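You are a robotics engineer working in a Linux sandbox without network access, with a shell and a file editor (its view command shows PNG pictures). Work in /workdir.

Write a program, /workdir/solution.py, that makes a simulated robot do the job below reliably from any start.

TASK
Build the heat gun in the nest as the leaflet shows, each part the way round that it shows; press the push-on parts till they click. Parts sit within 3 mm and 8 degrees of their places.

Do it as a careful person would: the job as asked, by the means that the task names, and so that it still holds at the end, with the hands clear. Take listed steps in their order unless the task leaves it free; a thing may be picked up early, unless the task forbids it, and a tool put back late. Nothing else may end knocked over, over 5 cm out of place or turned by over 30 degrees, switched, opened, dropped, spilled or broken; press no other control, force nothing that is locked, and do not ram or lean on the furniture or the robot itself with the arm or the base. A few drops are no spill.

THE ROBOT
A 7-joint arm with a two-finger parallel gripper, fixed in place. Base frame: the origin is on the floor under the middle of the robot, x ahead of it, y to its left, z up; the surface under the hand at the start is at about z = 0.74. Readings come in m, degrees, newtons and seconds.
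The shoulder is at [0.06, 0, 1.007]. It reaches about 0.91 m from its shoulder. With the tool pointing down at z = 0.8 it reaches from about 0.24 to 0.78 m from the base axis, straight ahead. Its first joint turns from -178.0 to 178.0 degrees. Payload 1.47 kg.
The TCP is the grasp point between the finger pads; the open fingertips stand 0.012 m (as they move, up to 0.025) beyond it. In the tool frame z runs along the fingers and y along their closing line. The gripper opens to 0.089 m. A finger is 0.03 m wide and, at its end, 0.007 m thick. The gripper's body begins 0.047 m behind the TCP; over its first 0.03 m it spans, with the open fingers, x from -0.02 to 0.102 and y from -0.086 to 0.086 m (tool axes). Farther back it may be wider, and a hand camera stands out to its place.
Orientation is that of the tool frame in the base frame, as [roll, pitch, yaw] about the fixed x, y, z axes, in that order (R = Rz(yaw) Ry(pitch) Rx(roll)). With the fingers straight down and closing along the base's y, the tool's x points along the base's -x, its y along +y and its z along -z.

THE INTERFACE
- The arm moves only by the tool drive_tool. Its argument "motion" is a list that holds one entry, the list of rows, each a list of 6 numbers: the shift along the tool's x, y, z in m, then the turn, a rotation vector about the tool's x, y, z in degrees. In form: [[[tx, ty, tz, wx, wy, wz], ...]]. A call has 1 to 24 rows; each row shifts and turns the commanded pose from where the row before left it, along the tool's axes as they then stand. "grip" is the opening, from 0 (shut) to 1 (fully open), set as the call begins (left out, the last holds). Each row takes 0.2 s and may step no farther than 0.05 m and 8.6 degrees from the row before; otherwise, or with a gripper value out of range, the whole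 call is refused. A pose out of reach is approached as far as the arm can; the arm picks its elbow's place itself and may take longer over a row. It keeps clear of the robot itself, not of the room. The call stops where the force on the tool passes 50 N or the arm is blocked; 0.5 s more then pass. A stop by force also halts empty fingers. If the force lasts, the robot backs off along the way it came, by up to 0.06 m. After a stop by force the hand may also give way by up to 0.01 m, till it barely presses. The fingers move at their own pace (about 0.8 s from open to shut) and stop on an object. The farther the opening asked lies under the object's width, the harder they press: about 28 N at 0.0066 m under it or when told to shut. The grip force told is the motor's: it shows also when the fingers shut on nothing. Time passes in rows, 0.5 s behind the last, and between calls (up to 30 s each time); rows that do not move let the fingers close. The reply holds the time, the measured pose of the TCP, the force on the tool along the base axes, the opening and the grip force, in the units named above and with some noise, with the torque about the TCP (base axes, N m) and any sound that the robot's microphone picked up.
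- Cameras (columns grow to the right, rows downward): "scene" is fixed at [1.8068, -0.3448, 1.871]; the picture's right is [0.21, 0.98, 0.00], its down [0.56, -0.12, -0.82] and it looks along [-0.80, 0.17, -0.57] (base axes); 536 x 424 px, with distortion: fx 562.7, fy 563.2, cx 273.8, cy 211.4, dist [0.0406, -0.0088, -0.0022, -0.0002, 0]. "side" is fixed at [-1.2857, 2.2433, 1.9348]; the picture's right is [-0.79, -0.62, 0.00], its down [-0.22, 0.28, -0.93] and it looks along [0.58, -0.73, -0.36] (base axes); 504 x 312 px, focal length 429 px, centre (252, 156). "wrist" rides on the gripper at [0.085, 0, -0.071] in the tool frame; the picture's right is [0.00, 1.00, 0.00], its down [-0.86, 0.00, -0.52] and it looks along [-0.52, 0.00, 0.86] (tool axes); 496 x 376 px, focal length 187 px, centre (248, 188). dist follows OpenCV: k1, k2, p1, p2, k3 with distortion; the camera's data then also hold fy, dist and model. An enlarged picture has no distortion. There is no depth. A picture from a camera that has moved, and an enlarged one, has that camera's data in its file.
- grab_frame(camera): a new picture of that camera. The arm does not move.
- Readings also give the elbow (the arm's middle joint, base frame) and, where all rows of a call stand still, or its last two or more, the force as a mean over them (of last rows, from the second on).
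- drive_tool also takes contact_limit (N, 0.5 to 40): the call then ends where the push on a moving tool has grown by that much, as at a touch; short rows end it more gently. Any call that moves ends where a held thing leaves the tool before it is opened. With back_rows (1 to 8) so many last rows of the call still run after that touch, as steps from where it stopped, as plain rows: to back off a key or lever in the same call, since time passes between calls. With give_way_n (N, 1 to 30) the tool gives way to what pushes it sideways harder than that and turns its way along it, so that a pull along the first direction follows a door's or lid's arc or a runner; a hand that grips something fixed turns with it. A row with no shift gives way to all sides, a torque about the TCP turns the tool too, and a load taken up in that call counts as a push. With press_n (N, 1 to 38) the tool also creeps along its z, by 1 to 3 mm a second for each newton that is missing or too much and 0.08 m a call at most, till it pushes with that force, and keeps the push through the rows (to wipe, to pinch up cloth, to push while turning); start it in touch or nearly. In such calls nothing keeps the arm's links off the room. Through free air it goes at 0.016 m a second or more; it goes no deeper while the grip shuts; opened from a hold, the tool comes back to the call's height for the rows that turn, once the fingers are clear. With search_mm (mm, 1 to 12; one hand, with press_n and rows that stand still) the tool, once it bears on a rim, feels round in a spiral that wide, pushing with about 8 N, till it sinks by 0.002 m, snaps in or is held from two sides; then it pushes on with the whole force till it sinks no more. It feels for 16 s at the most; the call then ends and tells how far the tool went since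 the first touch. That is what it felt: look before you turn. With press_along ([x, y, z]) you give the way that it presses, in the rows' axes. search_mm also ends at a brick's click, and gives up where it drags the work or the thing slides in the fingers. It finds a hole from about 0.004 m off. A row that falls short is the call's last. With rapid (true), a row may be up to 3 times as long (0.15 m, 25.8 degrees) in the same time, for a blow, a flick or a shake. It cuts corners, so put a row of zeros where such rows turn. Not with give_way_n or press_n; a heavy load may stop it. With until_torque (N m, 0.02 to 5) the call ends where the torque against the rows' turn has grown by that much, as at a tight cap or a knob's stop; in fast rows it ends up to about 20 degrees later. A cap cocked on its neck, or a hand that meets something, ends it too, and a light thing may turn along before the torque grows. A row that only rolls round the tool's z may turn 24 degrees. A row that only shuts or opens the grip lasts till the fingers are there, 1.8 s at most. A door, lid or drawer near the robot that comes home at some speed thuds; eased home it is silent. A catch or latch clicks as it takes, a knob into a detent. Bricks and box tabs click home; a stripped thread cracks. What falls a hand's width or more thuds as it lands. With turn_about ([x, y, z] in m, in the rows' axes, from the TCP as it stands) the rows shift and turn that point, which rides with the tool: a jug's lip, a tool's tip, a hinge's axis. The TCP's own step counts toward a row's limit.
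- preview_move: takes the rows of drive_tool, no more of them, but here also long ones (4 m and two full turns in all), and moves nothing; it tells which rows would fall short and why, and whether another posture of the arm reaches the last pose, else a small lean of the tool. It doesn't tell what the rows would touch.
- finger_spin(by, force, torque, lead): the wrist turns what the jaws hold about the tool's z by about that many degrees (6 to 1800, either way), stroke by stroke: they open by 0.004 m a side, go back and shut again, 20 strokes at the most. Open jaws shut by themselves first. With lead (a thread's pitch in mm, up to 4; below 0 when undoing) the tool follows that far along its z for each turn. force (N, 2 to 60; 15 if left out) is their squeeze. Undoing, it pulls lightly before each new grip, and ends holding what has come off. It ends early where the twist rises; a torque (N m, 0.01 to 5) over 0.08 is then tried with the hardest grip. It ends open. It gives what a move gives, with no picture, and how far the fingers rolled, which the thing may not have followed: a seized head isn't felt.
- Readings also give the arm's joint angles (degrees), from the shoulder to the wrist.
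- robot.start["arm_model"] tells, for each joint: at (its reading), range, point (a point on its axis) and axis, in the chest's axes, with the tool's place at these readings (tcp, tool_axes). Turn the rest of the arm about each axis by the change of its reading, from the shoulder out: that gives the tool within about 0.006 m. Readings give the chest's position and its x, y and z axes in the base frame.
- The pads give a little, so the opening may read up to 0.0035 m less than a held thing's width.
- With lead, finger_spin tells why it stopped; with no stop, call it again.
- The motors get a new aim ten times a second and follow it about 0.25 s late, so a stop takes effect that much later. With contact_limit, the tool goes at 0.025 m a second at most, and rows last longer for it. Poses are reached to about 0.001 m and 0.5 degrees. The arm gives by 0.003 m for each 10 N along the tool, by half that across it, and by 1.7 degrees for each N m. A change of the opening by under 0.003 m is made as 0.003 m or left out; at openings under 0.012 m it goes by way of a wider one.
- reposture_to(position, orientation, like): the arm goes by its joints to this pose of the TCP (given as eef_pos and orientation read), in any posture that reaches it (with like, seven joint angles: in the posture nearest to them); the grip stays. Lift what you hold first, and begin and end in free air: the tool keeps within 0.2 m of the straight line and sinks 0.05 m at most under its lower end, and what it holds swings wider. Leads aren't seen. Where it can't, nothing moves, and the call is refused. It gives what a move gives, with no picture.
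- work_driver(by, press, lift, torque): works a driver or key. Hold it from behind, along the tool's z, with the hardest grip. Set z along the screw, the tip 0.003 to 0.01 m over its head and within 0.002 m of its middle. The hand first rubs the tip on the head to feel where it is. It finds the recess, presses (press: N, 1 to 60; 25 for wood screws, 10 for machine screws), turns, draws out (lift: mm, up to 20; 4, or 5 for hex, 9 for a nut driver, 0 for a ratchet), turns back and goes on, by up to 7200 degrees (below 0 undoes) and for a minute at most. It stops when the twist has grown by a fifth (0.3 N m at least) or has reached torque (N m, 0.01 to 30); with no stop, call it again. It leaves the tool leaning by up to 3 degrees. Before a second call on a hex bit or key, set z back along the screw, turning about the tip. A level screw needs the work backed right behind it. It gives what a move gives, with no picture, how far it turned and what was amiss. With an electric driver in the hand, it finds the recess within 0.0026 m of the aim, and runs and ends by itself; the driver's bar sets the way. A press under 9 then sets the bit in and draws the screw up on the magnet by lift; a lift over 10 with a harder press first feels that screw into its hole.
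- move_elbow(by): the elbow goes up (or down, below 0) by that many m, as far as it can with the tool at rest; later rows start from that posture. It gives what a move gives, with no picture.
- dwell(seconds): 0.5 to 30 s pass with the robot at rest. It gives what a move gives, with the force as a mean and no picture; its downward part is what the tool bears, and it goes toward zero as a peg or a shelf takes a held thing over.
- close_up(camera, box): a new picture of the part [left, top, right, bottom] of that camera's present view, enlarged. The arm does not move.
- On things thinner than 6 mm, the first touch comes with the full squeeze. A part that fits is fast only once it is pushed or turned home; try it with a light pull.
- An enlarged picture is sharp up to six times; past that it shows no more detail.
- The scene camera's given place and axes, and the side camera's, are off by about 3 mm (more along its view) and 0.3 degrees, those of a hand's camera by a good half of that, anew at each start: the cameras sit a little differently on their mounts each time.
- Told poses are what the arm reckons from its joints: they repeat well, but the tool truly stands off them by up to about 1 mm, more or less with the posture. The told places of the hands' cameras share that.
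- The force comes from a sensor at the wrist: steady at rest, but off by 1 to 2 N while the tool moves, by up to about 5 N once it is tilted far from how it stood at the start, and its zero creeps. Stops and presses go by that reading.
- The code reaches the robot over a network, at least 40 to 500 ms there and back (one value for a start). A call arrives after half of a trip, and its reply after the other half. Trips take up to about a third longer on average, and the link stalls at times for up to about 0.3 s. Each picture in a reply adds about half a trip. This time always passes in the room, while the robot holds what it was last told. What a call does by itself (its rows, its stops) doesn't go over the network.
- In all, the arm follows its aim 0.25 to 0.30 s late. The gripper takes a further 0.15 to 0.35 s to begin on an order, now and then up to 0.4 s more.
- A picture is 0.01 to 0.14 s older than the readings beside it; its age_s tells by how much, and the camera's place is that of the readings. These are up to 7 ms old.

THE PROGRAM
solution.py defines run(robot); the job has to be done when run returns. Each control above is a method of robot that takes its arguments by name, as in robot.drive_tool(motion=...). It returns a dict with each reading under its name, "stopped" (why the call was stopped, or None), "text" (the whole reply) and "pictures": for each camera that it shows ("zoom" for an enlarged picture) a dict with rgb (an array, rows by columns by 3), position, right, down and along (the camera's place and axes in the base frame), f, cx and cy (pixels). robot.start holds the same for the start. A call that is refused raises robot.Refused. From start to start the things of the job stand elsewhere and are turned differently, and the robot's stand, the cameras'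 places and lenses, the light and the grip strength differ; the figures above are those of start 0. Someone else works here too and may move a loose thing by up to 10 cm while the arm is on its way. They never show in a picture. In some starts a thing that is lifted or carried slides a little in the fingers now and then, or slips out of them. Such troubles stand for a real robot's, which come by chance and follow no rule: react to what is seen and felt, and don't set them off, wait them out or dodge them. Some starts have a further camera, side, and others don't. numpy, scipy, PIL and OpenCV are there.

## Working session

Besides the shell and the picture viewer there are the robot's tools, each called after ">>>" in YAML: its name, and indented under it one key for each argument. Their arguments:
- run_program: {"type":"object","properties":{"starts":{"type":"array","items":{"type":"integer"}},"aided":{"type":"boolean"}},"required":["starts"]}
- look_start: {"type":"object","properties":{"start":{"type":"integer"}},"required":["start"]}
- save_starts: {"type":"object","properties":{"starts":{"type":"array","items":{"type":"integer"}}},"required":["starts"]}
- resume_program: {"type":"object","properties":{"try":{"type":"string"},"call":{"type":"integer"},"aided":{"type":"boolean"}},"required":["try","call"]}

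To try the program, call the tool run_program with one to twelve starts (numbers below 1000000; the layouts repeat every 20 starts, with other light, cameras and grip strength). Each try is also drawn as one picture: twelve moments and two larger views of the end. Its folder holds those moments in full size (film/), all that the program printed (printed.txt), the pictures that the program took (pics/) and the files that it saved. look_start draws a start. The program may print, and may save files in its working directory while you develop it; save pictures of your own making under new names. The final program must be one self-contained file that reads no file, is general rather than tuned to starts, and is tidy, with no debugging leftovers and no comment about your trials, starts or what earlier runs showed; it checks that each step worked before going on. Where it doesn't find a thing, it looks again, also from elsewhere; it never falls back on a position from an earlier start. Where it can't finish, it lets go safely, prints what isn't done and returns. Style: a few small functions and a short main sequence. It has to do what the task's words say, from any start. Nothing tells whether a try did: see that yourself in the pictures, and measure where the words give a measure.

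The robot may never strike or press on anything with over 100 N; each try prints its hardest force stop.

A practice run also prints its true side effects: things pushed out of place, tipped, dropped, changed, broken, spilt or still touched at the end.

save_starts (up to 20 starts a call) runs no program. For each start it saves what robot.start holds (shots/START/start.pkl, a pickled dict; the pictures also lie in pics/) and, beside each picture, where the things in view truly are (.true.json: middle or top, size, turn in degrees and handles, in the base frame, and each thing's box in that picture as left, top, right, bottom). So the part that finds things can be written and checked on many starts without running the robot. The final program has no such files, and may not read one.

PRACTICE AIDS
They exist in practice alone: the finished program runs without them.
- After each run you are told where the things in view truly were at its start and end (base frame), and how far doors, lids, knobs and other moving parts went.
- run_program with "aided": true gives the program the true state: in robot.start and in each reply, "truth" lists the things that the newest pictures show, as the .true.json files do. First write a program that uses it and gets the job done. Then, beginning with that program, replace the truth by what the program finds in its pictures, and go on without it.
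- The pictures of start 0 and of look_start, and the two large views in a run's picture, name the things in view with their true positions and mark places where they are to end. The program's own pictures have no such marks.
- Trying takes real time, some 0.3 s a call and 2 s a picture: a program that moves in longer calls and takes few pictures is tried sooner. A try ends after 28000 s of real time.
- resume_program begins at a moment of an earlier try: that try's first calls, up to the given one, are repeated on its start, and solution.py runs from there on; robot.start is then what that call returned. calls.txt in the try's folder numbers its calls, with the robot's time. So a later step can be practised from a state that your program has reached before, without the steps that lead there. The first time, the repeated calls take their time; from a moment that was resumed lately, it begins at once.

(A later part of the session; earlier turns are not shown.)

```bash
cd /workdir && cat src/a_geometry.py src/b_models.py
```

```text
"""Builds the heat gun in its nest, step by step as the leaflet shows.

Things are found by fitting solid models to the edges in the wrist camera's pictures.
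Lengths are in mm and angles in degrees; poses are 4x4 matrices in the base frame.
"""
from collections import namedtuple
from contextlib import suppress
from functools import lru_cache
from itertools import islice, product

import cv2
import numpy as np
from scipy.optimize import linear_sum_assignment
from scipy.spatial import ConvexHull
from scipy.spatial.transform import Rotation

inv, norm = np.linalg.inv, np.linalg.norm
X, Y, Z = np.eye(3)


# ---------------------------------------------------------------- geometry

def pose(x=0, y=0, z=0, rx=0, ry=0, rz=0):
    """A pose from a shift and a rotation vector."""
    T = np.eye(4)
    T[:3, :3] = Rotation.from_rotvec([rx, ry, rz], degrees=True).as_matrix()
    T[:3, 3] = x, y, z
    return T


def unpose(T):
    return np.r_[T[:3, 3], Rotation.from_matrix(T[:3, :3]).as_rotvec(degrees=True)]


def apply(T, points):
    return np.asarray(points, float) @ T[:3, :3].T + T[:3, 3]


def unit(v):
    return v / (norm(v, axis=-1, keepdims=True) + 1e-12)


def angle(a, b):
    return np.degrees(np.arctan2(norm(np.cross(a, b)), a @ b))


def bearing(v):
    return np.degrees(np.arctan2(v[1], v[0]))


def wrap(degrees):
    return (degrees + 180) % 360 - 180


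def swing(a, b):
    """The least rotation that takes direction a to direction b."""
    axis = np.cross(a, b)
    return pose(0, 0, 0, *unit(axis if norm(axis) > 1e-6 else np.cross(a, [1, 2, 3])) * angle(a, b))


def about(point, T):
    """The motion T, made about a point instead of the origin."""
    return pose(*point) @ T @ pose(*-point)


def grid(xs, ys, zs=(0,)):
    return np.stack(np.meshgrid(xs, ys, zs, indexing="ij"), -1).reshape(-1, 3).astype(float)


def box(x0, x1, y0, y1, z0, z1, bevel=0):
    """Corners of a box whose top edges are bevelled."""
    top = grid((x0 + bevel, x1 - bevel), (y0 + bevel, y1 - bevel), (z1,))
    return np.r_[grid((x0, x1), (y0, y1), (z0, z1 - bevel)), top]


def prism(outline, z0, z1):
    return np.array([(x, y, z) for x, y in outline for z in (z0, z1)], float)


def bar(section, x0, x1):
    return np.array([(x, y, z) for y, z in section for x in (x0, x1)], float)


def lathe(*profile, sides=32):
    """Points of a round solid about z, from (radius, z) pairs."""
    a = (np.arange(sides) + 0.5) * 2 * np.pi / sides
    return np.concatenate([np.c_[r * np.cos(a), r * np.sin(a), 0 * a + z] for r, z in profile])


def placed(T, *solids):
    return [apply(T, solid) for solid in solids]


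def paired(*solids):
    """The solids and their mirror images across y = 0."""
    return [solid * [1, side, 1] for solid in solids for side in (1, -1)]


def hull_planes(hull):
    return np.unique(hull.equations.round(5), axis=0)


def hull_edges(hull, step):
    """Points along a hull's edges, each with the edge's direction and the normals of its two faces."""
    n, edges = hull.equations[:, :3], []
    for i, k in np.argwhere(hull.neighbors > np.arange(len(n))[:, None]):
        j = hull.neighbors[i, k]
        if n[i] @ n[j] < 0.9999:
            a, b = hull.points[np.delete(hull.simplices[i], k)]
            count = max(1, int(norm(b - a) / step))
            edges += [(a + (b - a) * (m + 0.5) / count, unit(b - a), n[i], n[j]) for m in range(count)]
    return edges


class Shape:
    """A union of convex solids. Those given as `bulk` fill space, but their edges are not looked for."""

    def __init__(self, *solids, bulk=(), step=1.5):
        self.solids = [*solids, *bulk]
        hulls = [ConvexHull(points) for points in self.solids]
        self.faces = [hull_planes(hull) for hull in hulls]
        self.first = np.cumsum([0] + [len(p) for p in self.faces[:-1]])
        self.planes = np.concatenate(self.faces).astype(np.float32)
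        self.edges = np.array([e for hull in hulls[:len(solids)] for e in hull_edges(hull, step)])
        self.corners = np.concatenate(self.solids)
        self.centre = np.average([s.mean(0) for s in self.solids], 0, [hull.volume for hull in hulls])
        self.middle = (self.corners.min(0) + self.corners.max(0)) / 2
        self.radius = norm(self.corners - self.centre, axis=1).max()

    def hides(self, points, eye):
        """Which points this shape hides from the eye."""
        rays = unit(eye - points)
        hidden = norm(np.cross(self.centre - points, rays), axis=1) < self.radius
        gap = points[hidden].astype(np.float32) @ self.planes[:, :3].T + self.planes[:, 3] + 0.03
        rate = rays[hidden].astype(np.float32) @ self.planes[:, :3].T + 1e-9
        if len(gap):
            enter = np.maximum.reduceat(np.where(rate < 0, -gap / rate, 0), self.first, axis=1)
            leave = np.minimum.reduceat(np.where(rate > 0, -gap / rate, 1e9), self.first, axis=1)
            hidden[hidden] = (enter < leave).any(axis=1)
        return hidden

    def outline(self, eye):
        """Points and directions of the silhouettes and creases that face the eye."""
        p, t, n1, n2 = self.edges.transpose(1, 0, 2)
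        ray = unit(eye - p)
        a, b = (ray * n1).sum(1) > 0, (ray * n2).sum(1) > 0
        sharp = (n1 * n2).sum(1) < 0.87
        keep = ((a != b) | (a & sharp)) & (np.abs((ray * t).sum(1)) < 0.95)
        return p[keep], t[keep]


# ---------------------------------------------------------------- models
# The gun's frame: x runs along the barrel from its rear end, z = 0 is where the halves meet.

HANDLE = pose(96, rz=-15)
NEST_HEIGHT = 54
POCKETS = {"cutout": (0, -43.1, 24, 12), "switch": (-8, -69, 16, 26), "board": (0, -105.9, 26, 32),
           "capacitor": (0, -135.4, 26, 12), "inlet": (0, -157.3, 24, 17)}
TRIGGER_PIN = pose(9.46, -62)


def finger_tip(gap):
    """How far the fingertips stand beyond the TCP at an opening."""
    return np.sqrt(55 ** 2 - (gap / 2 - 9) ** 2) - 30.1


def finger_solids(gap):
    plate = [(x * side, z) for x, z in [(13, 0), (16, -3), (16, -40)] for side in (1, -1)]
    solids = [box(-15, 15, 0, 2, -38.5, -1.5), np.array([(x, y, z) for x, z in plate for y in (2, 6.95)]),
              box(-8, 8, 6, 13.9, -45, -11.7)]
    links = bar([(1, -48), (7, -38), (15, -38), (40, -62), (40, -75), (1, -75)], -17, 17)
    return paired(*placed(pose(0, gap / 2, finger_tip(gap)), *solids, links))


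@lru_cache(maxsize=None)
def finger_shape(gap):
    solids = finger_solids(gap)
    return Shape(*solids[:6], bulk=solids[6:] + [box(-20, 20, -55, 55, -150, -47)])


def nest_shape():
    def post(half, length):
        return bar([(half, -42), (half, -15), (half + 4, -8), (half + 12, -8), (half + 12, -42)], -length / 2, length / 2)

    def cradle(half):
        return *paired(post(half, 18)), box(-9, 9, -half, half, -42, -29.5)
    return Shape(*placed(pose(29), *cradle(29.5)), *placed(pose(139), *cradle(29.5)), apply(pose(rz=90), post(0.5, 36)),
                 *placed(HANDLE @ pose(y=-159, rz=-90), *cradle(25.5)), box(94, 164.4, -157, -143, -42, -41.9),
                 box(-22, 183.6, -189.7, 54.7, -NEST_HEIGHT, -42, 1.5), step=2.5)


def lower_shape():
    ribs = [(0, 3.1, 21), (10.2, 13.1, 21), (48.5, 51.4, 6), (55, 58.1, 14.3), (84, 87.1, 14.3), (90.65, 93.6, 9),
            (102.7, 111.7, 18.5), (116.8, 120, 17.8)]
    barrel = paired(box(0, 174, 26, 29, -8, 0), box(171, 189, 17.8, 24.3, -1, -0.05), box(138.5, 154.5, 24, 26, -1, 7, 0.7),
                    *[box(x0, x1, r + 1, 27, -4, -0.05) for x0, x1, r in ribs])
    handle = [box(-21, -18, -149, -33, -8, -0.05), box(18, 21, -149, -86.5, -8, -0.05), box(18, 21, -53.5, -24, -8, -0.05),
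              box(-25, -18, -168.8, -148.9, -8, 0), box(18, 25, -168.8, -148.9, -8, 0),
              apply(TRIGGER_PIN, lathe((2.35, -13), (2.35, 4), (1, 7), sides=16))]
    for x, y, width, length in POCKETS.values():
        for w, d, turn in (width, length, 0), (width, length, 180), (0.7 * length, width, 90), (0.7 * length, width, -90):
            handle += placed(pose(x, y, rz=turn), box(-w / 2, w / 2, d / 2 + 0.6, d / 2 + 2.6, -16.5, -3, 0.7))
    shell = paired(bar([(26, -8), (29, -8), (23, -23), (20, -20)], 0, 174), bar([(20, -20), (23, -23), (8, -29), (0, -29), (0, -26)], 0, 174),
                   bar([(18, -1), (24, -1), (17, -17), (13, -13)], 171, 189), bar([(13, -13), (17, -17), (0, -24), (0, -18)], 171, 189))
    grip = [box(-20, 20, -150, -27, -21, -16.5), box(-25, 25, -168.8, -148.9, -29, -16.5), box(-21, -18, -168, -33, -17, -8),
            box(18, 21, -168, -24, -17, -12), box(16, 18, -129, -121, -8, 7), box(-18, -16, -129, -121, -8, 7)]
    return Shape(*barrel, *placed(HANDLE, *handle), bulk=shell + placed(HANDLE, *grip), step=2)


def upper_shape():
    def arch(half, height, radius):
        a = np.linspace(0, np.pi / 2, 6)
        side = np.r_[[(half, 0)], np.c_[half - radius + radius * np.cos(a), height - radius + radius * np.sin(a)]]
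        return np.r_[side, side * [-1, 1]]
    vents = [box(19.2 + 6 * i, 21.8 + 6 * i, -11, 11, 28, 29.1) for i in range(6)]
    handle = placed(HANDLE @ pose(rz=-90), bar(arch(21, 20.9, 13), 20, 150), bar([(25, 0), (25, 22), (18, 29), (-18, 29), (-25, 22), (-25, 0)], 148.9, 168.8),
                    box(64.85, 116.8, -3.06, 3.06, 15, 23.4))
    return Shape(bar(arch(29, 29, 21), 0.5, 7), bar(arch(29, 29, 21), 7, 173.6), bar(arch(24, 24, 23.9), 170, 188.5), *handle, *vents,
                 apply(pose(75.2), lathe((3.1, 28), (3.1, 36), (2.1, 37), sides=16)), box(106.2, 162, -6, 6, 28, 29.1), step=2)


def block(width, length, height, *marks):
    """A bevelled block with marks (x0, x1, y0, y1) on its top."""
    body = box(-width / 2, width / 2, -length / 2, length / 2, 0, height, 1)
    return body, *[box(*mark, height - 1, height + 0.1 + 0.02 * i) for i, mark in enumerate(marks)]


def disc(half, *radii):
    return Shape(lathe((24, -half), (25, 1 - half), (25, half - 1), (24, half)),
                 *[lathe((r, -half - 0.05 * i), (r, half + 0.05 * i)) for i, r in enumerate(radii, 1)])


def rings(z, *radii):
    """Circles that show on a flat face at height z."""
    return [lathe((r, z - 0.05 * i), (r, z + 0.05 * i), sides=32 if r > 8 else 16) for i, r in enumerate(radii, 1)]


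class Thing:
    """Something on the table: its shape, its main colour, and its pose once it has been found."""

    def __init__(self, name, colour, shape, rests=None, turns=1):
        self.name, self.colour, self.shape, self.turns = name, colour, shape, turns
        self.rests = rests or [pose(z=-shape.corners[:, 2].min())]
        self.pose, self.origin, self.seat, self.seated, self.clicked = None, None, pose(), False, False

    @property
    def centre(self):
        return apply(self.pose, self.shape.centre)


ROUND = 24


class Part(Thing):
    """A part of the gun.

    seat: its place in the gun's frame. turns: how many turns about its z look alike (ROUND if all do).
    holds: where the fingers can pinch it. ups: its directions that can point up at rest, the usual one first.
    depth: how far it goes into or onto its seat. push: the way it is pushed on, if it is a push-on part.
    """

    def __init__(self, name, colour, shape, seat, holds, ups, depth, turns=1, push=None, base="lower half", two_faced=False):
        super().__init__(name, colour, shape, [resting(shape, up) for up in ups], turns)
        self.seat, self.holds, self.depth, self.push, self.base = seat, holds, depth, push, base
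        self.alike = [pose(rz=360 * i / turns) @ pose(rx=flip) for i in range(turns) for flip in (0, 180)[:1 + two_faced]]

    @property
    def done(self):
        return self.seated and (self.push is None or self.clicked)


def resting(shape, up):
    """The pose in which a shape comes to rest on z = 0 when put down with this direction up."""
    planes = hull_planes(ConvexHull(shape.corners))
    for _ in range(4):
        rate = planes[:, :3] @ -up
        plane = planes[np.argmax(rate / -(planes[:, :3] @ shape.centre + planes[:, 3]))]
        up = -unit(plane[:3])
    return pose(z=-plane[3]) @ swing(up, Z)


def hold(width, frame, across, up):
    """A pinch along the frame's y, on faces that span the given ranges of its x and z."""
    return width, frame, grid(np.linspace(*across, 13), (0,), np.linspace(*up, 13))


def block_holds(width, length, height):
    return [hold(width, pose(rz=90), (-length / 2, length / 2), (1, height - 1)),
            hold(length, pose(), (-width / 2, width / 2), (1, height - 1))]


def round_hold(radius, z0, z1):
    return hold(2 * radius, pose(), (0, 0), (z0, z1))


def face_hold(thickness, middle, radius):
    width, frame, patch = hold(thickness, pose(z=middle, rx=90), (-radius, radius), (-radius, radius))
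    return width, frame, patch[norm(patch, axis=1) < radius + 0.01]


def gun_parts():
    """The parts, in the leaflet's order."""
    def in_pocket(name, colour, height, *solids, turns=2, ups=(Z, X, Y, -Z)):
        x, y, width, length = POCKETS[name]
        return Part(name, colour, Shape(*solids), HANDLE @ pose(x, y, -16.5), block_holds(width, length, height), ups, 14, turns)

    every_way = Z, X, -X, Y, -Y, -Z
    terminals = [(-2.5, 2.5, y - 1.5, y + 1.5) for y in (-7, 0, 7)]
    fins = [box(4.1 * i - 0.85, 4.1 * i + 0.85, -3, 14, 2, 28.5) for i in range(-2, 3)]
    blade = [(4.6, 4.5), (7.9, 7.3), (15.9, 7.3), (21.15, -22.6), (12.5, -23.1), (4.6, -22.6)]
    housing_holds = lambda z0, z1: [hold(42, HANDLE @ pose(rz=90), (-112, -88), (z0, z1)), hold(58, pose(), (35, 60), (z0, z1))]
    return [
        Part("lower half", "green", lower_shape(), pose(), housing_holds(-8, 0), [Z], 22, base="nest"),
        Part("heater", "plain", Shape(lathe((20.7, 0), (21.5, 0.8), (21.5, 3.2), (20.7, 4)), lathe((17.45, 4), (17.45, 127.8))),
             pose(112.25, ry=90), [round_hold(17.45, 30, 126)], [X], 22, ROUND),
        Part("vane ring", "blue", disc(4, 20.4, 10.3), pose(98.15, ry=90), [face_hold(8, 0, 24), round_hold(25, -3, 3)],
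             [X, Z], 25, ROUND, two_faced=True),
        Part("motor", "plain", Shape(lathe((13.75, 0), (13.75, 6)), lathe((13.75, 6), (13.75, 36.3), (12.55, 37.5)), lathe((4.5, 37), (4.5, 39.4), (3.9, 40)),
                                     lathe((1.57, 38), (1.57, 54), (0.9, 55), sides=16)),
             pose(90, ry=-90), [round_hold(13.8, 1, 36)], [Z, X], 14, ROUND),
        Part("fan wheel", "plain", Shape(lathe((22.5, 0), (22.5, 2)), lathe((22.5, 14.5), (22.5, 16)), *rings(16, 16, 5, 1.9), *rings(0, 1.9),
                                         bulk=[lathe((20, 1), (20, 15))], step=0.45),
             pose(46.3, ry=-90), [face_hold(16, 8, 22), round_hold(22.2, 0, 16)], [Z, X, -Z], 11.3, ROUND, X, "motor"),
        Part("air grille", "dark", disc(3, 18.7), pose(6.65, ry=90), [face_hold(6, 0, 24), round_hold(25, -2, 2)],
             [X, Z], 25, ROUND, two_faced=True),
        Part("trigger", "red", Shape(prism(blade, 0, 23), lathe((5.75, 0), (5.75, 23)), *rings(23, 2.9), *rings(0, 2.9)), HANDLE @ TRIGGER_PIN @ pose(z=-11.5),
             [hold(30.2, pose(y=-7.8), (8, 16), (0, 23))], every_way, 19),
        in_pocket("switch", "plain", 28, *block(16, 26, 28, (-5.5, 5.5, -10, 10), *terminals)),
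        Part("board", "blue", Shape(box(-13, 13, -16, 16, 0, 4, 0.5), box(-9, 9, -14.6, -5.5, 2, 19.4, 1), *fins), HANDLE @ pose(*POCKETS["board"][:2], -16.5),
             [hold(18.1, pose(rz=90), (-3, 14), (4, 28.5))], (Z, X, -X, Y, -Y, -Z), 14),
        in_pocket("cutout", "plain", 28, *block(24, 12, 28, (5, 9, -2.5, 2.5), (-9, -5, -2.5, 2.5))),
        in_pocket("inlet", "plain", 30, *block(24, 17, 30, (4, 8, 2.5, 7.5), (-8, -4, 2.5, 7.5)), prism([(-5, 0), (5, 0), (0, -7)], 29, 30.1), turns=1, ups=every_way),
        in_pocket("capacitor", "yellow", 28, *block(26, 12, 28)),
        Part("upper half", "green", upper_shape(), pose(), housing_holds(0, 8), [Z], 14, push=-Z),
        Part("heat shield", "dark", Shape(lathe((28.7, 0), (28.7, 17.5), (24.5, 44)), *rings(0, 26.2), *rings(44, 18.35)),
             pose(174, ry=90), [round_hold(28.5, 0, 17.5)], [X, Z, -Z], 67, ROUND, -X, "heater"),
        Part("nozzle", "plain", Shape(lathe((19.8, 0), (19.8, 18), (6, 39.5)), lathe((6, 39.5), (5.7, 54)), *rings(0, 18.7)),
             pose(222, ry=90), [round_hold(19.8, 0, 18)], [X - 0.4 * Z, Z], 19, ROUND, -X, "heater"),
        Part("knob", "red", Shape(lathe((11.05, 0), (11.05, 12.7), (9.7, 14)), *rings(0, 3.3)), pose(75.2, z=29.2), [round_hold(11, 0, 13)],
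             [Z, X, -Z], 8, ROUND, -Z, "upper half"),
        Part("grip pad", "dark", Shape(box(-11.25, 11.25, -32, 32, 0, 11, 2), box(-3.3, 3.3, -26.3, 26.3, -0.05, 1)), HANDLE @ pose(y=-90.8, z=21),
             [hold(23, pose(rz=90), (-16, 16), (0, 9)), hold(64, pose(), (-11, 11), (0, 9))], [Z, X, -Z], 3, 2, -Z, "upper half"),
    ]


RACK_PLACES = {"heater": pose(-65.7, 39.6, 31.8, ry=90), "vane ring": pose(59.2, -26.2, 34, ry=90),
               "air grille": pose(15.4, -26.2, 34, ry=90), "heat shield": pose(-73.7, -26.5, 37.9, ry=90)}


def fixtures():
    """The leaflet on its stand, the nest and the rack."""
    sheet = apply(pose(ry=30.5), box(0, 2, -213.3, 213.3, 0, 330))
    stand = np.r_[apply(pose(3), sheet), grid((210,), (-213, 213))]
    cradles = [box(x - 8, x + 8, -50, -2, 0, 20) for x in (15.4, 59.2)] + [box(x - 5, x + 5, 21, 58, 0, 21.5) for x in (-39, 35.5)]
    cradles.append(box(-72, -30, -50, -2, 0, 24))
    return (Thing("leaflet", "plain", Shape(sheet, bulk=[stand], step=6), [pose()]), Thing("nest", "brown", nest_shape()),
            Thing("rack", "brown", Shape(box(-80.4, 80.4, -64.7, 64.7, 0, 5.5, 1), bulk=cradles, step=2.5)))
```

```bash
cd /workdir && cat src/c_vision.py
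```

```text
# ---------------------------------------------------------------- vision

FLAT = (5, 5, 0, 0, 0, 5)
GROUND = pose(-500, -1000) @ np.diag([2, 2, 1, 1])
LEAST_SHARE = {"plain": 0.15, "dark": 0.4, "green": 0.3, "blue": 0.05, "red": 0.4, "brown": 0.04, "yellow": 0.4}


def chroma(rgb):
    level = np.log(cv2.GaussianBlur(rgb.astype(np.float32), (0, 0), 1) + 4)
    return level[..., ::2] - level[..., 1:2]


def sample(image, uv, mode=cv2.INTER_LINEAR):
    """The image's values at a 2-D array of pixel positions."""
    return cv2.remap(image, uv.astype(np.float32), None, mode)


def camera_pose(picture):
    T = np.eye(4)
    T[:3] = np.transpose([picture["right"], picture["down"], picture["along"], np.multiply(picture["position"], 1000)])
    return pose(*unpose(T))


class View:
    """A wrist picture with its camera's pose, its edges, and the shapes and poses of the fingers and their load."""

    def __init__(self, picture, mount, wood, fingers, *load):
        self.rgb, self.wood, self.fingers, self.load = picture["rgb"], wood, fingers, load
        self.f, self.centre = picture["f"], np.array([picture["cx"], picture["cy"]]) - 0.5
        self.camera = camera_pose(picture) @ mount
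        image = cv2.GaussianBlur(self.rgb.astype(np.float32), (0, 0), 1.0)
        self.gx, self.gy = (cv2.Sobel(image, cv2.CV_32F, i, 1 - i, scale=1 / 8) for i in (1, 0))
        self.level = cv2.GaussianBlur(image, (0, 0), 2.0) + 25
        self.grain = float(np.median(norm((self.gx / self.level)[::4, ::4], axis=2))) + 0.001

    @property
    def eye(self):
        return self.camera[:3, 3]

    def project(self, points):
        q = apply(inv(self.camera), points)
        return self.f * q[..., :2] / np.maximum(q[..., 2:], 1) + self.centre

    def inside(self, uv, margin=3):
        return ((uv > margin) & (uv < np.array(self.rgb.shape[1::-1]) - margin)).all(-1)

    def tint(self, colour):
        """The pixels of a colour; "table" for the table's own, "plain" for other greys and whites."""
        off = chroma(self.rgb) - self.wood
        red, blue = off[..., 0] + 0.05, off[..., 1] - 0.13
        table = norm(off, axis=2) < 0.05
        plain = ~table & (np.abs(red) < 0.2) & (np.abs(blue + 0.05) < 0.3)
        light = (self.level[..., 1] - 25) / np.percentile(self.rgb[..., 1], 90)
        smooth = norm(np.hypot(self.gx, self.gy) / self.level, axis=2) < 0.04 + 3 * self.grain
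        return {"table": table & smooth & (light > 0.3), "plain": plain, "dark": (light < np.where(table, 0.3, 0.55)) & (np.abs(red) < 0.35),
                "green": (red < -0.35) & (blue < -0.2),
                "blue": blue > 0.25, "red": red > 0.45, "brown": red > 0.3, "yellow": (blue < -0.6) & (red > -0.05) & (red < 0.45)}[colour].astype(np.float32)

    def silhouette(self, shape, T):
        mask = np.zeros(self.rgb.shape[:2], np.uint8)
        for solid in placed(T, *shape.solids):
            uv = np.clip(self.project(solid), -9000, 9000).round().astype(np.int32)
            if (apply(inv(self.camera), solid)[:, 2] > 0).any():
                cv2.fillConvexPoly(mask, cv2.convexHull(uv), 1)
        return mask

    def seen(self, shape, T, others=(), most=900):
        """The shape's edge points that show in this picture, and their edges' normals there."""
        p, t = shape.outline(apply(inv(T), self.eye))
        p, t = apply(T, p), t @ T[:3, :3].T
        keep = np.flatnonzero(self.inside(self.project(p)))
        keep = keep[::len(keep) // most + 1]
        for other, U in [self.fingers, *[entry for entry in (*self.load, *others) if entry[0] is not shape], (shape, T)]:
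            if len(keep):
                keep = keep[~other.hides(apply(inv(U), p[keep]), apply(inv(U), self.eye))]
        p, t = p[keep], t[keep]
        return p, unit(self.project(p + 0.1 * t) - self.project(p))[:, ::-1] * [1, -1]

    def shows(self, shape, T):
        return self.inside(self.project(apply(T, shape.edges[::9, 0]))).any()

    def edge_offsets(self, uv, normal, sigma):
        """How far along each normal the picture's nearest edge lies (pixels), and how sure that is."""
        steps = np.arange(-int(2.5 * sigma) - 2, int(2.5 * sigma) + 3.0)
        line = uv[:, None] + steps[:, None] * normal[:, None]
        level = np.maximum(sample(self.level, uv[:, None]), 25)
        gx, gy = sample(self.gx, line) / level, sample(self.gy, line) / level
        nx, ny = normal[:, 0, None, None], normal[:, 1, None, None]
        g = np.maximum(norm(gx * nx + gy * ny, axis=2) - norm(gx * ny - gy * nx, axis=2), 0)
        left, mid, right = g[:, :-2], g[:, 1:-1], g[:, 2:]
        peak = (mid > left) & (mid >= right)
        at = steps[1:-1] + peak * 0.5 * (right - left) / np.maximum(2 * mid - left - right, 1e-9)
        w = peak * mid ** 2 / (mid ** 2 + (4 * self.grain) ** 2) * np.sqrt(mid / (mid + 0.03)) * np.exp(-0.5 * (at / sigma) ** 2)
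        total = w.sum(1)
        return (w * at).sum(1) / (total + 1e-9), total / (total + 0.15)

    def edge_maps(self, spread):
        """For eight directions of the normal, how near a good edge each pixel is."""
        maps, size = [], 2 * int(spread) + 1
        table = cv2.GaussianBlur(cv2.medianBlur(self.tint("table"), 5), (0, 0), 1.5)
        gx, gy = self.gx / self.level, self.gy / self.level
        tx, ty = (cv2.Sobel(table, cv2.CV_32F, i, 1 - i, scale=1 / 8) for i in (1, 0))
        for a in np.arange(8) * np.pi / 8:
            g = np.maximum(norm(gx * np.cos(a) + gy * np.sin(a), axis=2) - 2 * norm(gx * np.sin(a) - gy * np.cos(a), axis=2), 0)
            border = np.maximum(np.abs(tx * np.cos(a) + ty * np.sin(a)) - 2 * np.abs(tx * np.sin(a) - ty * np.cos(a)), 0)
            g = (g ** 2 / (g ** 2 + (4 * self.grain) ** 2 + 0.015 ** 2) + 3 * border).astype(np.float32)
            maps.append(cv2.blur(cv2.dilate(g, np.ones((size, size))), (size, size)))
        return np.array(maps)


def edge_equations(view, shape, T, reach, others, *frames):
    """Normal equations for small motions of the shape in the given frames, and how well each edge point is matched."""
    p, normal = view.seen(shape, T, others)
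    if len(p) < 3:
        return np.zeros((6 * len(frames),) * 2), np.zeros(6 * len(frames)), np.zeros(len(p))
    q = apply(inv(view.camera), p)
    offset, weight = view.edge_offsets(view.project(p), normal, np.clip(reach * view.f / np.median(q[:, 2]), 0.8, 30))
    push = np.c_[normal, -(normal * q[:, :2]).sum(1) / q[:, 2]] @ view.camera[:3, :3].T
    J = np.hstack([np.c_[push @ F[:3, :3], np.radians(np.cross(p - F[:3, 3], push)) @ F[:3, :3]] for F in frames])
    weighted = J.T * weight / (0.3 + reach) ** 2
    return weighted @ J, weighted @ (offset * q[:, 2] / view.f), weight


def reaches(first):
    """Shrinking distances within which an edge is looked for."""
    return [*np.geomspace(first, 0.15, 4 + int(2.5 * np.log(first / 0.15))), 0.15]


def fit(shape, T, views, slack=FLAT, reach=2, others=(), axes=np.eye(4)):
    """Moves the shape onto the edges in the views, by about `slack` along and about the axes. Gives the pose and a score."""
    stiffness, moved = (np.array(slack) + 1e-4) ** -2, np.zeros(6)
    for reach in reaches(reach):
        frame = pose(*apply(T, shape.centre), *unpose(axes)[3:])
        H, b, weights = np.diag(stiffness), -stiffness * moved, []
        for view in views:
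            dH, db, weight = edge_equations(view, shape, T, reach, others, frame)
            depth = np.r_[0.008 * apply(inv(frame), view.eye), 0, 0, 0]
            trust = inv(np.eye(6) + dH @ (np.outer(depth, depth) + np.diag([0.1] * 3 + [5 / shape.radius] * 3) ** 2))
            H, b, weights = H + trust @ dH, b + trust @ db, np.r_[weights, weight]
        step = np.linalg.solve(H, b)
        T, moved = frame @ pose(*step) @ inv(frame) @ T, moved + step
    return T, weights.sum() / (len(weights) + 5)


def locate(shape, T, views, slack, loose, others, axes):
    """Like fit, but also tries poses within the `loose` slack. The farther off one lies, the better it has to suit the views."""
    def merit(U, score):
        return score - 0.06 * norm(unpose(inv(frame) @ U @ inv(T) @ frame) / loose)

    frame, wide = pose(*apply(T, shape.centre), *unpose(axes)[3:]), np.eye(3)[np.array(loose[:3]) > 1.5]
    U, score = fit(shape, T, views, slack, 1.5, others, axes)
    best = merit(U, score) + 0.025, U, score
    for reach, shift in (2.5, 0 * X), (6, 0 * X), *[(1.5, shift) for shift in (*wide, *-wide)]:
        if best[2] < 0.62:
            U, score = fit(shape, pose(*axes[:3, :3] @ (0.6 * shift * loose[:3])) @ T, views, loose, reach, others, axes)
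            best = max(best, (merit(U, score), U, score), key=lambda entry: entry[0])
    return best[1:]


def match(view, shape, T, others):
    """How much of the shape's edges the view bears out."""
    weights = edge_equations(view, shape, T, 0.2, others, T)[2]
    return weights.sum() / (len(weights) + 5)


def calibrate(shape, T, views, finger_views):
    """Finds how the camera truly sits on the hand, from views of one fixed thing and of the fingers."""
    stiffness, moved, mount = np.array([5, 5, 10, .05, .05, 5, 2, 2, 2, .2, .2, .2]) ** -2, np.zeros(12), pose()
    for reach in reaches(3) + [0.15] * 2:
        H, b = np.diag(stiffness), -stiffness * moved
        for view in views:
            dH, db, _ = edge_equations(view, shape, T, reach, (), T, view.camera)
            H, b = H + dH, b + db
        for view in finger_views:
            dH, db, _ = edge_equations(view, *view.fingers, reach, (), view.camera)
            H[6:, 6:], b[6:] = H[6:, 6:] + dH, b[6:] + db
        step = np.linalg.solve(H, b)
        T, mount, moved = T @ pose(*step[:6]), mount @ pose(*-step[6:]), moved + step
        for view in views + finger_views:
            view.camera = view.camera @ pose(*-step[6:])
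    return T, mount


def lying_poses(thing, rests, spot):
    """The thing on a surface point, in each of these rests and turned every way that looks different."""
    for rest in rests:
        upright = abs(rest[2, 2]) > 0.99
        rest = pose(*-apply(rest, thing.shape.centre)[:2]) @ rest
        step = 15 if upright and thing.turns == ROUND else min(7.5, 750 / thing.shape.radius)
        for yaw in np.arange(0, 360 / thing.turns if upright else 360, step):
            yield pose(*spot, rz=yaw) @ rest


def search(thing, view, poses, radius, others=()):
    """The best fit of a thing in a view, from any of these poses shifted by up to `radius`. Gives the pose and a score."""
    shape, pitch = thing.shape, max(1.5, min(7, thing.shape.radius / 20), radius / 40)
    steps = np.arange(-radius, radius + pitch, pitch)
    shifts = grid(steps, steps)
    shifts = shifts[norm(shifts, axis=1) <= radius]
    maps = view.edge_maps(0.5 * pitch * view.f / norm(view.eye - poses[0][:3, 3]))
    tint, ranked = view.tint(thing.colour), []
    inner = np.concatenate([0.6 * s.mean(0) + 0.4 * s[::len(s) // 4] for s in shape.solids])
    inner = inner[::len(inner) // 30 + 1]
    for T in poses:
        p, normal = view.seen(shape, T, most=250)
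        p, bins = p[::len(p) // 70 + 1], np.round(np.arctan2(normal[:, 1], normal[:, 0]) * 8 / np.pi).astype(int)[::len(p) // 70 + 1] % 8
        edges = sum(sample(maps[k], view.project(p[bins == k, None] + shifts), cv2.INTER_NEAREST).sum(0) for k in set(bins))
        colour = sample(tint, view.project(apply(T, inner)[:, None] + shifts), cv2.INTER_NEAREST).mean(0)
        merit = edges / (len(p) + 5) * np.minimum(1, 0.3 + 2.5 * colour)
        ranked.append((merit.max(), pose(*shifts[merit.argmax()]) @ T, colour[merit.argmax()]))
    ranked.sort(key=lambda entry: -entry[0])
    fits = [fit(shape, T, [view], FLAT, 0.8 * pitch, others) for _, T, colour in ranked[:5] if colour > 0.03]
    for T, _ in sorted(fits, key=lambda found: found[1])[-1:]:
        fits.append(fit(shape, about(apply(T, shape.middle), pose(rz=180)) @ T, [view], FLAT, 0.8 * pitch, others))
    fits = [(T, score) for T, score in fits if colour_share(thing, T, view) > LEAST_SHARE[thing.colour]]
    return max(fits, key=lambda found: found[1], default=(None, 0))


def recognise(part, view, rests, spot, radius, others):
    """Searches for a part in each of these rests, and takes the one that accounts for most edges."""
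    def support(T, score):
        return score and score * np.sqrt(len(view.seen(part.shape, T, others, most=9999)[0]))
    return max([search(part, view, list(lying_poses(part, [rest], spot)), radius, others) for rest in rests], key=lambda found: support(*found))


def colour_share(thing, T, view):
    """How much of the thing's silhouette has its main colour."""
    mask = view.silhouette(thing.shape, T) > view.silhouette(*view.fingers)
    return view.tint(thing.colour)[mask].sum() / (mask.sum() + 1)


def wood_colour(views):
    """The chroma of the table top: the commonest among the pale, warm pixels."""
    colours = np.concatenate([chroma(view.rgb)[::6, ::6][view.rgb[::6, ::6, 1] > 90] for view in views])
    colour = np.median(colours[colours[:, 0] > colours[:, 1] + 0.08], axis=0)
    for radius in 0.1, 0.05, 0.03:
        colour = np.median(colours[norm(colours - colour, axis=1) < radius], axis=0)
    return colour


def grown(mask, radius):
    """A mask of ground cells, widened by a radius, or narrowed if that is negative."""
    if radius < 0:
        return ~grown(~mask, -radius)
    return cv2.distanceTransform((~mask).astype(np.uint8), cv2.DIST_L2, 5) * GROUND[0, 0] <= radius


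def ground(views, level, known, colour=None):
    """The ground cells that any view shows, past the known things, in a colour or at all."""
    cells = False
    for view in views:
        hidden = sum(view.silhouette(*entry) for entry in [*known, view.fingers])
        rim = 2 * int(5 * view.f / (view.eye[2] - level)) + 3
        shown = (cv2.dilate(hidden, np.ones((rim, rim))) == 0) * (view.tint(colour) if colour else np.float32(1))
        lens = np.c_[view.f * np.eye(3, 2), np.r_[view.centre, 1]]
        to_pixels = lens @ (inv(view.camera) @ pose(z=level) @ GROUND)[:3, [0, 1, 3]]
        cells |= cv2.warpPerspective(shown, to_pixels, (800, 1000), flags=cv2.INTER_LINEAR | cv2.WARP_INVERSE_MAP) > 0.7
    return cells


def table_top(views, level):
    """The ground cells within the table's outline."""
    bare = grown(grown(ground(views, level, [], "table"), -15), 15)
    return cv2.fillConvexPoly(np.zeros(bare.shape, np.uint8), cv2.convexHull(cv2.findNonZero(bare.astype(np.uint8))), 1) > 0


def unknown_cells(views, level, known):
    """The ground cells, amid the bare table, that something unknown covers in all views."""
    bare = grown(grown(ground(views, level, known, "table"), -6), 6)
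    return grown(grown(bare, 70), -74) & ground(views, level, known) & ~bare


def patches(cells, level):
    """The middles and radii of the solid patches among some ground cells, the largest first."""
    count, labels = cv2.connectedComponents(grown(grown(cells, -5), 5).astype(np.uint8))
    found = [apply(pose(z=level) @ GROUND, np.c_[np.argwhere(labels == i)[:, ::-1], np.zeros((labels == i).sum())]) for i in range(1, count)]
    return [(p.mean(0), norm(p - p.mean(0), axis=1).max()) for p in sorted(found, key=len, reverse=True) if len(p) > 25]
```

```bash
cd /workdir && cat src/d_planning.py src/e_arm.py
```

```text
# ---------------------------------------------------------------- planning

DOWN = pose(rx=180)
MARGINS = np.array([0.5, 1, 2, 4, 7])
Move = namedtuple("Move", "merit source grasp width spread goal short")


def skeleton(solid, step):
    """Points along a convex solid's edges."""
    return np.r_[solid, [edge[0] for edge in hull_edges(ConvexHull(solid), step)]]


FINGER = np.r_[np.concatenate([skeleton(solid, step) for solid, step in zip(finger_solids(0)[::2], (3, 2.2, 4, 9))]) - finger_tip(0) * Z,
               grid(np.linspace(-8, 8, 5), (10.5,), (-8.3,))]
BODY = np.r_[grid(np.linspace(-22, 22, 7), np.linspace(-52, 52, 11), (-44,)),
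             skeleton(np.r_[box(-22, 22, -52, 52, -50, -44), box(-36, 36, -58, 58, -120, -110)], 20),
             skeleton(lathe((48, -110), (52, -290), sides=8), 30), skeleton(box(68, 112, -20, 20, -108, -58), 12),
             skeleton(box(30, 80, -9, 9, -125, -85), 20)]


def hand(gap):
    """Points on the hand at an opening, in the tool's frame."""
    return np.concatenate([*paired(FINGER + [0, gap / 2, finger_tip(gap)]), BODY])


def open_gap(width, spread):
    return max(width + 2 * spread, 12.6)


class Relief:
    """A height map of the things around a place, in layers that are widened by each of MARGINS."""
    CELL, SIZE = 0.5, 1200

    def __init__(self, place, floor, things):
        self.corner = place[:2] - self.CELL * self.SIZE / 2
        height, layers = np.full((self.SIZE, self.SIZE), floor, np.float32), []
        for shape, T in things:
            for solid, planes in zip(placed(T, *shape.solids), shape.faces):
                self.add(height, solid, planes @ inv(T))
        for cells in np.diff(np.r_[0, MARGINS]) / self.CELL:
            height = cv2.dilate(height, cv2.getStructuringElement(cv2.MORPH_ELLIPSE, (2 * int(cells) + 1,) * 2))
            layers.append(height)
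        self.layers = np.array(layers)

    def add(self, height, solid, planes):
        cells = np.clip((solid[:, :2] - self.corner) / self.CELL + 0.5, 0, self.SIZE - 1).astype(int)
        (i0, j0), (i1, j1) = cells.min(0), cells.max(0) + 1
        x, y = self.corner[0] + self.CELL * np.arange(i0, i1)[:, None], self.corner[1] + self.CELL * np.arange(j0, j1)
        top, bottom = np.inf, -np.inf
        for a, b, c, d in planes:
            if c > -1e-4:
                top = np.minimum(top, -(a * x + b * y + d) / max(c, 1e-4))
            else:
                bottom = np.maximum(bottom, -(a * x + b * y + d) / c)
        height[i0:i1, j0:j1] = np.maximum(height[i0:i1, j0:j1], np.where(top >= bottom, top, 0))

    def overlap(self, tool, points, shifts=np.zeros((1, 3))):
        """How deep the tool's points sink into each layer (columns), for each shift along the tool's axes (rows)."""
        points, shifts = apply(tool, points), shifts @ tool[:3, :3].T
        points = points[points[:, 2] + shifts[:, 2].min() < self.layers[-1, ::4, ::4].max() + 5]
        if not len(points):
            return np.full((len(shifts), len(MARGINS)), -5.0)
        cells = ((points[:, 1::-1] - self.corner[::-1]) / self.CELL).astype(np.float32) + (shifts[:, None, 1::-1] / self.CELL).astype(np.float32)
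        heights = [(sample(layer, cells, cv2.INTER_NEAREST) - points[:, 2].astype(np.float32)).max(1) for layer in self.layers]
        return np.transpose(heights) - shifts[:, 2:]


def posture(tool, shoulder):
    """The tool's lean (two rotation-vector parts) and its twist, both seen from the shoulder's bearing."""
    local = pose(rz=-bearing(tool[:3, 3] - shoulder)) @ tool @ DOWN
    lean = swing(Z, local[:3, 2])
    return np.r_[unpose(lean)[3:5], bearing((inv(lean) @ local)[:3, 0])]


def from_posture(place, lean_and_twist, shoulder):
    rx, ry, twist = lean_and_twist
    return pose(*place, rz=bearing(place - shoulder)) @ pose(rx=rx, ry=ry) @ pose(rz=twist) @ DOWN


def strain(tool, shoulder):
    """How awkward a tool pose is for the arm; infinite if it is out of reach or the wrist would flip there."""
    along, flange = tool[:3, 2], apply(tool, [0, 0, -247]) - shoulder
    out = unit(flange * [1, 1, 0])
    ahead = unit(out - (out @ along) * along)
    wrist = flange - 76 * ahead
    stretch = norm(wrist)
    if along[2] > -0.42 or stretch > 642 or wrist @ out < 85:
        return np.inf
    pitch = np.arcsin(wrist[2] / stretch) - np.arccos((351 ** 2 + stretch ** 2 - 298 ** 2) / (2 * 351 * stretch)) - 0.22
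    bend = (np.cos(pitch) * out + np.sin(pitch) * Z) @ ahead
    sideways, outward, twist = posture(tool, shoulder)
    if bend < 0.12 or abs(twist) > 168 - 0.9 * abs(sideways):
        return np.inf
    return 0.06 * np.hypot(sideways, outward) + 0.003 * abs(twist) + 0.001 * max(0, stretch - 595) ** 2 + 4 * max(0, 0.45 - bend)


def pinches(part, width, turned, patch):
    """The shifts that bring a tool, turned like this, over a hold's faces, and how well each would hold."""
    points, centre, tip = apply(inv(turned), patch), apply(inv(turned), part.shape.centre), finger_tip(width)
    x, z = points[:, 0], points[:, 2]
    reach = (np.ptp(x) + 22) // 4
    shifts = grid(x.mean() + 2 * np.arange(-reach, reach + 1), (0,), z.min() - tip + np.r_[5:18:1.0, 18:32:2.0])
    across, behind = 15 - np.abs(x - shifts[:, :1]), tip - 1.5 + shifts[:, 2:] - z
    depth = np.minimum(np.minimum(across, behind), np.minimum(37 - behind, (across + behind - 2) * 0.7))
    touch = (depth > 0.3) / np.maximum((depth > 0.3).sum(1, keepdims=True), 1)
    middle = touch @ points
    span = np.sqrt(12 * np.maximum(touch @ (points ** 2).sum(1) - (middle ** 2).sum(1), 0))
    quality = (np.minimum(depth.max(1), 10) + 0.3 * np.minimum(span, 22)
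               - 0.04 * norm(middle - centre, axis=1) - 0.03 * np.abs(middle[:, 0] - shifts[:, 0]))
    return shifts[depth.max(1) > 3], quality[depth.max(1) > 3]


def pick_cost(relief, own, tool, width, shifts):
    """For each shift, the cost of closing the fingers there, and how far they can stand off the part before."""
    shut, spreads, costs = relief.overlap(tool, hand(width), shifts), np.array([6, 2.5]), []
    for spread in spreads:
        opened = hand(open_gap(width, spread))
        clear = (np.maximum(shut, relief.overlap(tool, opened, shifts)) < -1.2) & (own.overlap(tool, opened, shifts)[:, 1:2] < -0.8)
        costs.append(np.where(clear, 5 / MARGINS + 3 / spread, np.inf).min(1))
    return np.min(costs, 0), spreads[np.argmin(costs, 0)]


def release_cost(relief, tool, width, shifts, path, drop):
    """For each shift, the cost of coming in by the path and letting go at most `drop` higher, and how much higher."""
    states = [(tool, open_gap(width, 2)), (tool, width), *[(pose(*offset) @ tool, width) for offset in path]]
    short = np.maximum(np.max([relief.overlap(T, hand(gap), shifts) for T, gap in states], axis=0) + 0.8, 0)
    costs = np.where(short <= drop, 0.7 * short + 2.5 / MARGINS, np.inf)
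    return costs.min(1), short[np.arange(len(short)), costs.argmin(1)]


def plan_move(part, goals, here, there, shoulder, path=(), drop=0):
    """The best grasp that takes a part from where it is to one of the goals, given the reliefs at both ends."""
    def options(poses, tool):
        costs = [(strain(T @ tool, shoulder) + 8 * abs(T[2] @ tool[:, 1]), i) for i, T in enumerate(poses)
                 if T[2] @ tool[:, 2] < -0.42 and abs(T[2] @ tool[:, 1]) < 0.3]
        return [(cost, poses[i]) for cost, i in sorted(costs) if cost < np.inf]

    own, best = Relief(part.centre, 0, [(part.shape, part.pose)]), Move(-np.inf, *[None] * 6)
    sources, ways = [part.pose @ T for T in part.alike], []
    for (width, frame, patch), tilt, flip in product(part.holds, range(0, 360, 10), (0, 180)):
        turned = frame @ pose(ry=tilt) @ pose(rz=flip)
        middle = turned @ pose(*apply(inv(turned) @ frame, patch.mean(0)))
        ends = options(goals, middle)
        starts = ends and options(sources, middle)
        if starts:
            ways.append((starts[0][0] + ends[0][0], width, turned, apply(frame, patch), starts, ends))
    for rank, (_, width, turned, patch, starts, ends) in enumerate(sorted(ways, key=lambda way: way[0])):
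        if best.width and rank > 30:
            break
        shifts, quality = pinches(part, width, turned, patch)
        level = min([source @ turned for source in sources], key=lambda tool: abs(tool[2, 1]) + tool[2, 2] / 9)
        quality[own.overlap(level, hand(width + 3), shifts)[:, 0] > -0.8] = -np.inf
        for (end, goal), (start, source) in product(ends[:3], starts[::len(starts) // 13 + 1]):
            keep = np.flatnonzero(quality - start - end - 2 > best.merit)
            if len(keep):
                cost, short = release_cost(there, goal @ turned, width, shifts[keep], path, drop)
                merit = quality[keep] - start - end - cost
                good = merit - 1.5 > best.merit
                keep, merit, short = keep[good], merit[good], short[good]
            if len(keep):
                cost, spread = pick_cost(here, own, source @ turned, width, shifts[keep])
                i = np.argmax(merit - cost)
                move = Move(merit[i] - cost[i], source, turned @ pose(*shifts[keep[i]]), width, spread[i], goal, short[i])
                if move.merit > best.merit and max(strain(pose(z=z) @ T @ move.grasp, shoulder) for T in (source, goal) for z in (0, 110)) < np.inf:
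                    best = move
    return best if best.width else None


# ---------------------------------------------------------------- the arm

CAMERA = np.array([85, 0, -72])
FULL_GAP = 88.8


class Trouble(Exception):
    """A step did not go as planned."""


class Hopeless(Exception):
    """The job can't be finished."""


class Lost(Trouble):
    """A thing is not where it was thought to be."""

    def __init__(self, thing):
        super().__init__(f"the {thing.name} is not where it was")
        self.thing = thing


def between(a, b, step):
    """Poses on the straight way from a to b, b included."""
    move = unpose(inv(a) @ b)
    count = int(max(norm(move[:3]) / step, norm(move[3:]) / 7.5)) + 1
    return [a @ pose(*move * (i + 1) / count) for i in range(count)]


class Arm:
    """The robot's controls in terms of poses. `load` is the part in the fingers and `held` its pose in the tool's frame."""

    def __init__(self, robot):
        self.robot, self.reply, self.lens = robot, robot.start, robot.start["pictures"]["wrist"]
        self.shoulder = np.multiply(robot.start["chest position"], 1000) + 60 * X
        self.aim, self.camera = self.tool, inv(self.tool) @ camera_pose(self.lens)
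        self.mount, self.wood, self.load, self.held, self.clicked = pose(), None, None, pose(), False

    @property
    def tool(self):
        turn = Rotation.from_euler("xyz", self.reply["orientation"], degrees=True)
        return pose(*np.multiply(self.reply["eef_pos"], 1000), *turn.as_rotvec(degrees=True))

    @property
    def gap(self):
        return 1000 * self.reply["finger_gap"]

    @property
    def force(self):
        return np.array(self.reply["contact_force"])

    def twist_posture(self):
        """The present posture, its twist counted the way round that the wrist is wound."""
        rx, ry, twist = posture(self.tool, self.shoulder)
        wound = abs(twist) > 140 and twist * self.reply["joint angles"][6] > 0
        return np.array([rx, ry, twist - 360 * np.sign(twist) * wound])

    def drive(self, poses, **options):
        """One call through the poses. The commanded pose is tracked, and drawn toward the measured one."""
        way = [self.aim, *poses]
        rows = [(unpose(inv(a) @ b) / [1000, 1000, 1000, 1, 1, 1]).tolist() for a, b in zip(way, way[1:])]
        try:
            self.reply = self.robot.drive_tool(motion=[rows], **options)
        except self.robot.Refused as refusal:
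            raise Trouble(f"a move was refused: {refusal}") from None
        self.clicked |= "click" in self.reply["text"] or "snap" in self.reply["text"]
        off = unpose(inv(way[-1]) @ self.tool)
        if self.reply["stopped"] or norm(self.force) < 4:
            self.aim = way[-1] @ pose(*off * (1 if self.reply["stopped"] or norm(off) > 2 else 0.35))
        else:
            self.aim = way[-1]
        if self.load and ("left the tool" in self.reply["text"] or self.gap < 1.5):
            raise Lost(self.load)
        return not self.reply["stopped"] and not ("out of reach" in self.reply["text"] and norm(off) > 3)

    def follow(self, poses, **options):
        """Drives the tool through the poses; False if it was stopped on the way."""
        return all(self.drive(poses[i:i + 24], **options) for i in range(0, len(poses), 24))

    def line(self, goal, step=40, **options):
        return self.follow(between(self.aim, goal, step), **options)

    def settle(self, goal, way):
        """Goes to a pose, and comes in again while the tool stands too far off it across the way."""
        self.line(goal, 3)
        for side in X, Y, -X, -Y:
            if norm(np.cross(apply(goal, 25 * Z) - apply(self.tool, 25 * Z), way)) < 0.4:
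                break
            self.follow([pose(*1.5 * np.cross(way, side + Z) - 1.5 * way) @ goal, pose(*-way) @ goal, goal])

    def press(self, way, force, **options):
        """Pushes along a direction with a force."""
        self.drive([self.aim] * 4, press_n=force, press_along=(way @ self.tool[:3, :3]).tolist(), **options)
        self.aim = self.tool

    def press_home(self, way, forces):
        """Pushes harder and harder till a click is heard, then eases off. As the arm gives outward, a downward push aims inward."""
        way = unit(way + 0.45 * way[2] * unit((self.tool[:3, 3] - self.shoulder) * [1, 1, 0]))
        for force in forces:
            if not self.clicked:
                self.press(way, force)
        if not self.clicked and max(forces) > 30:
            self.line(pose(*4 * way) @ self.aim, 0.4, contact_limit=5)
        self.press(way, 1)

    def unwind(self):
        """Brings the upper arm, which winds up over many moves, back to its middle. The tool has to hang free and straight."""
        joints = self.reply["joint angles"]
        like = [bearing(self.tool[:3, 3] - self.shoulder), 0, 0, joints[3], 0, joints[5], 0]
        with suppress(self.robot.Refused):
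            self.reply = self.robot.reposture_to(position=self.reply["eef_pos"], orientation=self.reply["orientation"], like=like)
        self.aim = self.tool

    def grip(self, gap):
        self.drive([self.aim], grip=min(1, float(gap) / FULL_GAP))

    def view(self, point=None, size=None):
        """A picture, enlarged to `size` around a point if one is given."""
        frame, centre = np.array(self.lens["rgb"].shape[1::-1]), np.array([self.lens["cx"], self.lens["cy"]])
        half = frame / 2
        if point is not None:
            q = apply(inv(self.tool @ self.camera), point)
            half = half * np.clip(self.lens["f"] * size * norm(q) / q[2] ** 2 / frame[1], 1 / 6, 1)
            centre = centre + self.lens["f"] * q[:2] / q[2]
        centre = np.clip(centre, half, frame - half)
        picture = self.robot.close_up(camera="wrist", box=[*map(float, centre - half), *map(float, centre + half)])["pictures"]["zoom"]
        tool = camera_pose(picture) @ inv(self.camera)
        load = [(self.load.shape, tool @ self.held)] if self.load else []
        return View(picture, self.mount, self.wood, (finger_shape(round(self.gap, 1)), tool), *load)
```

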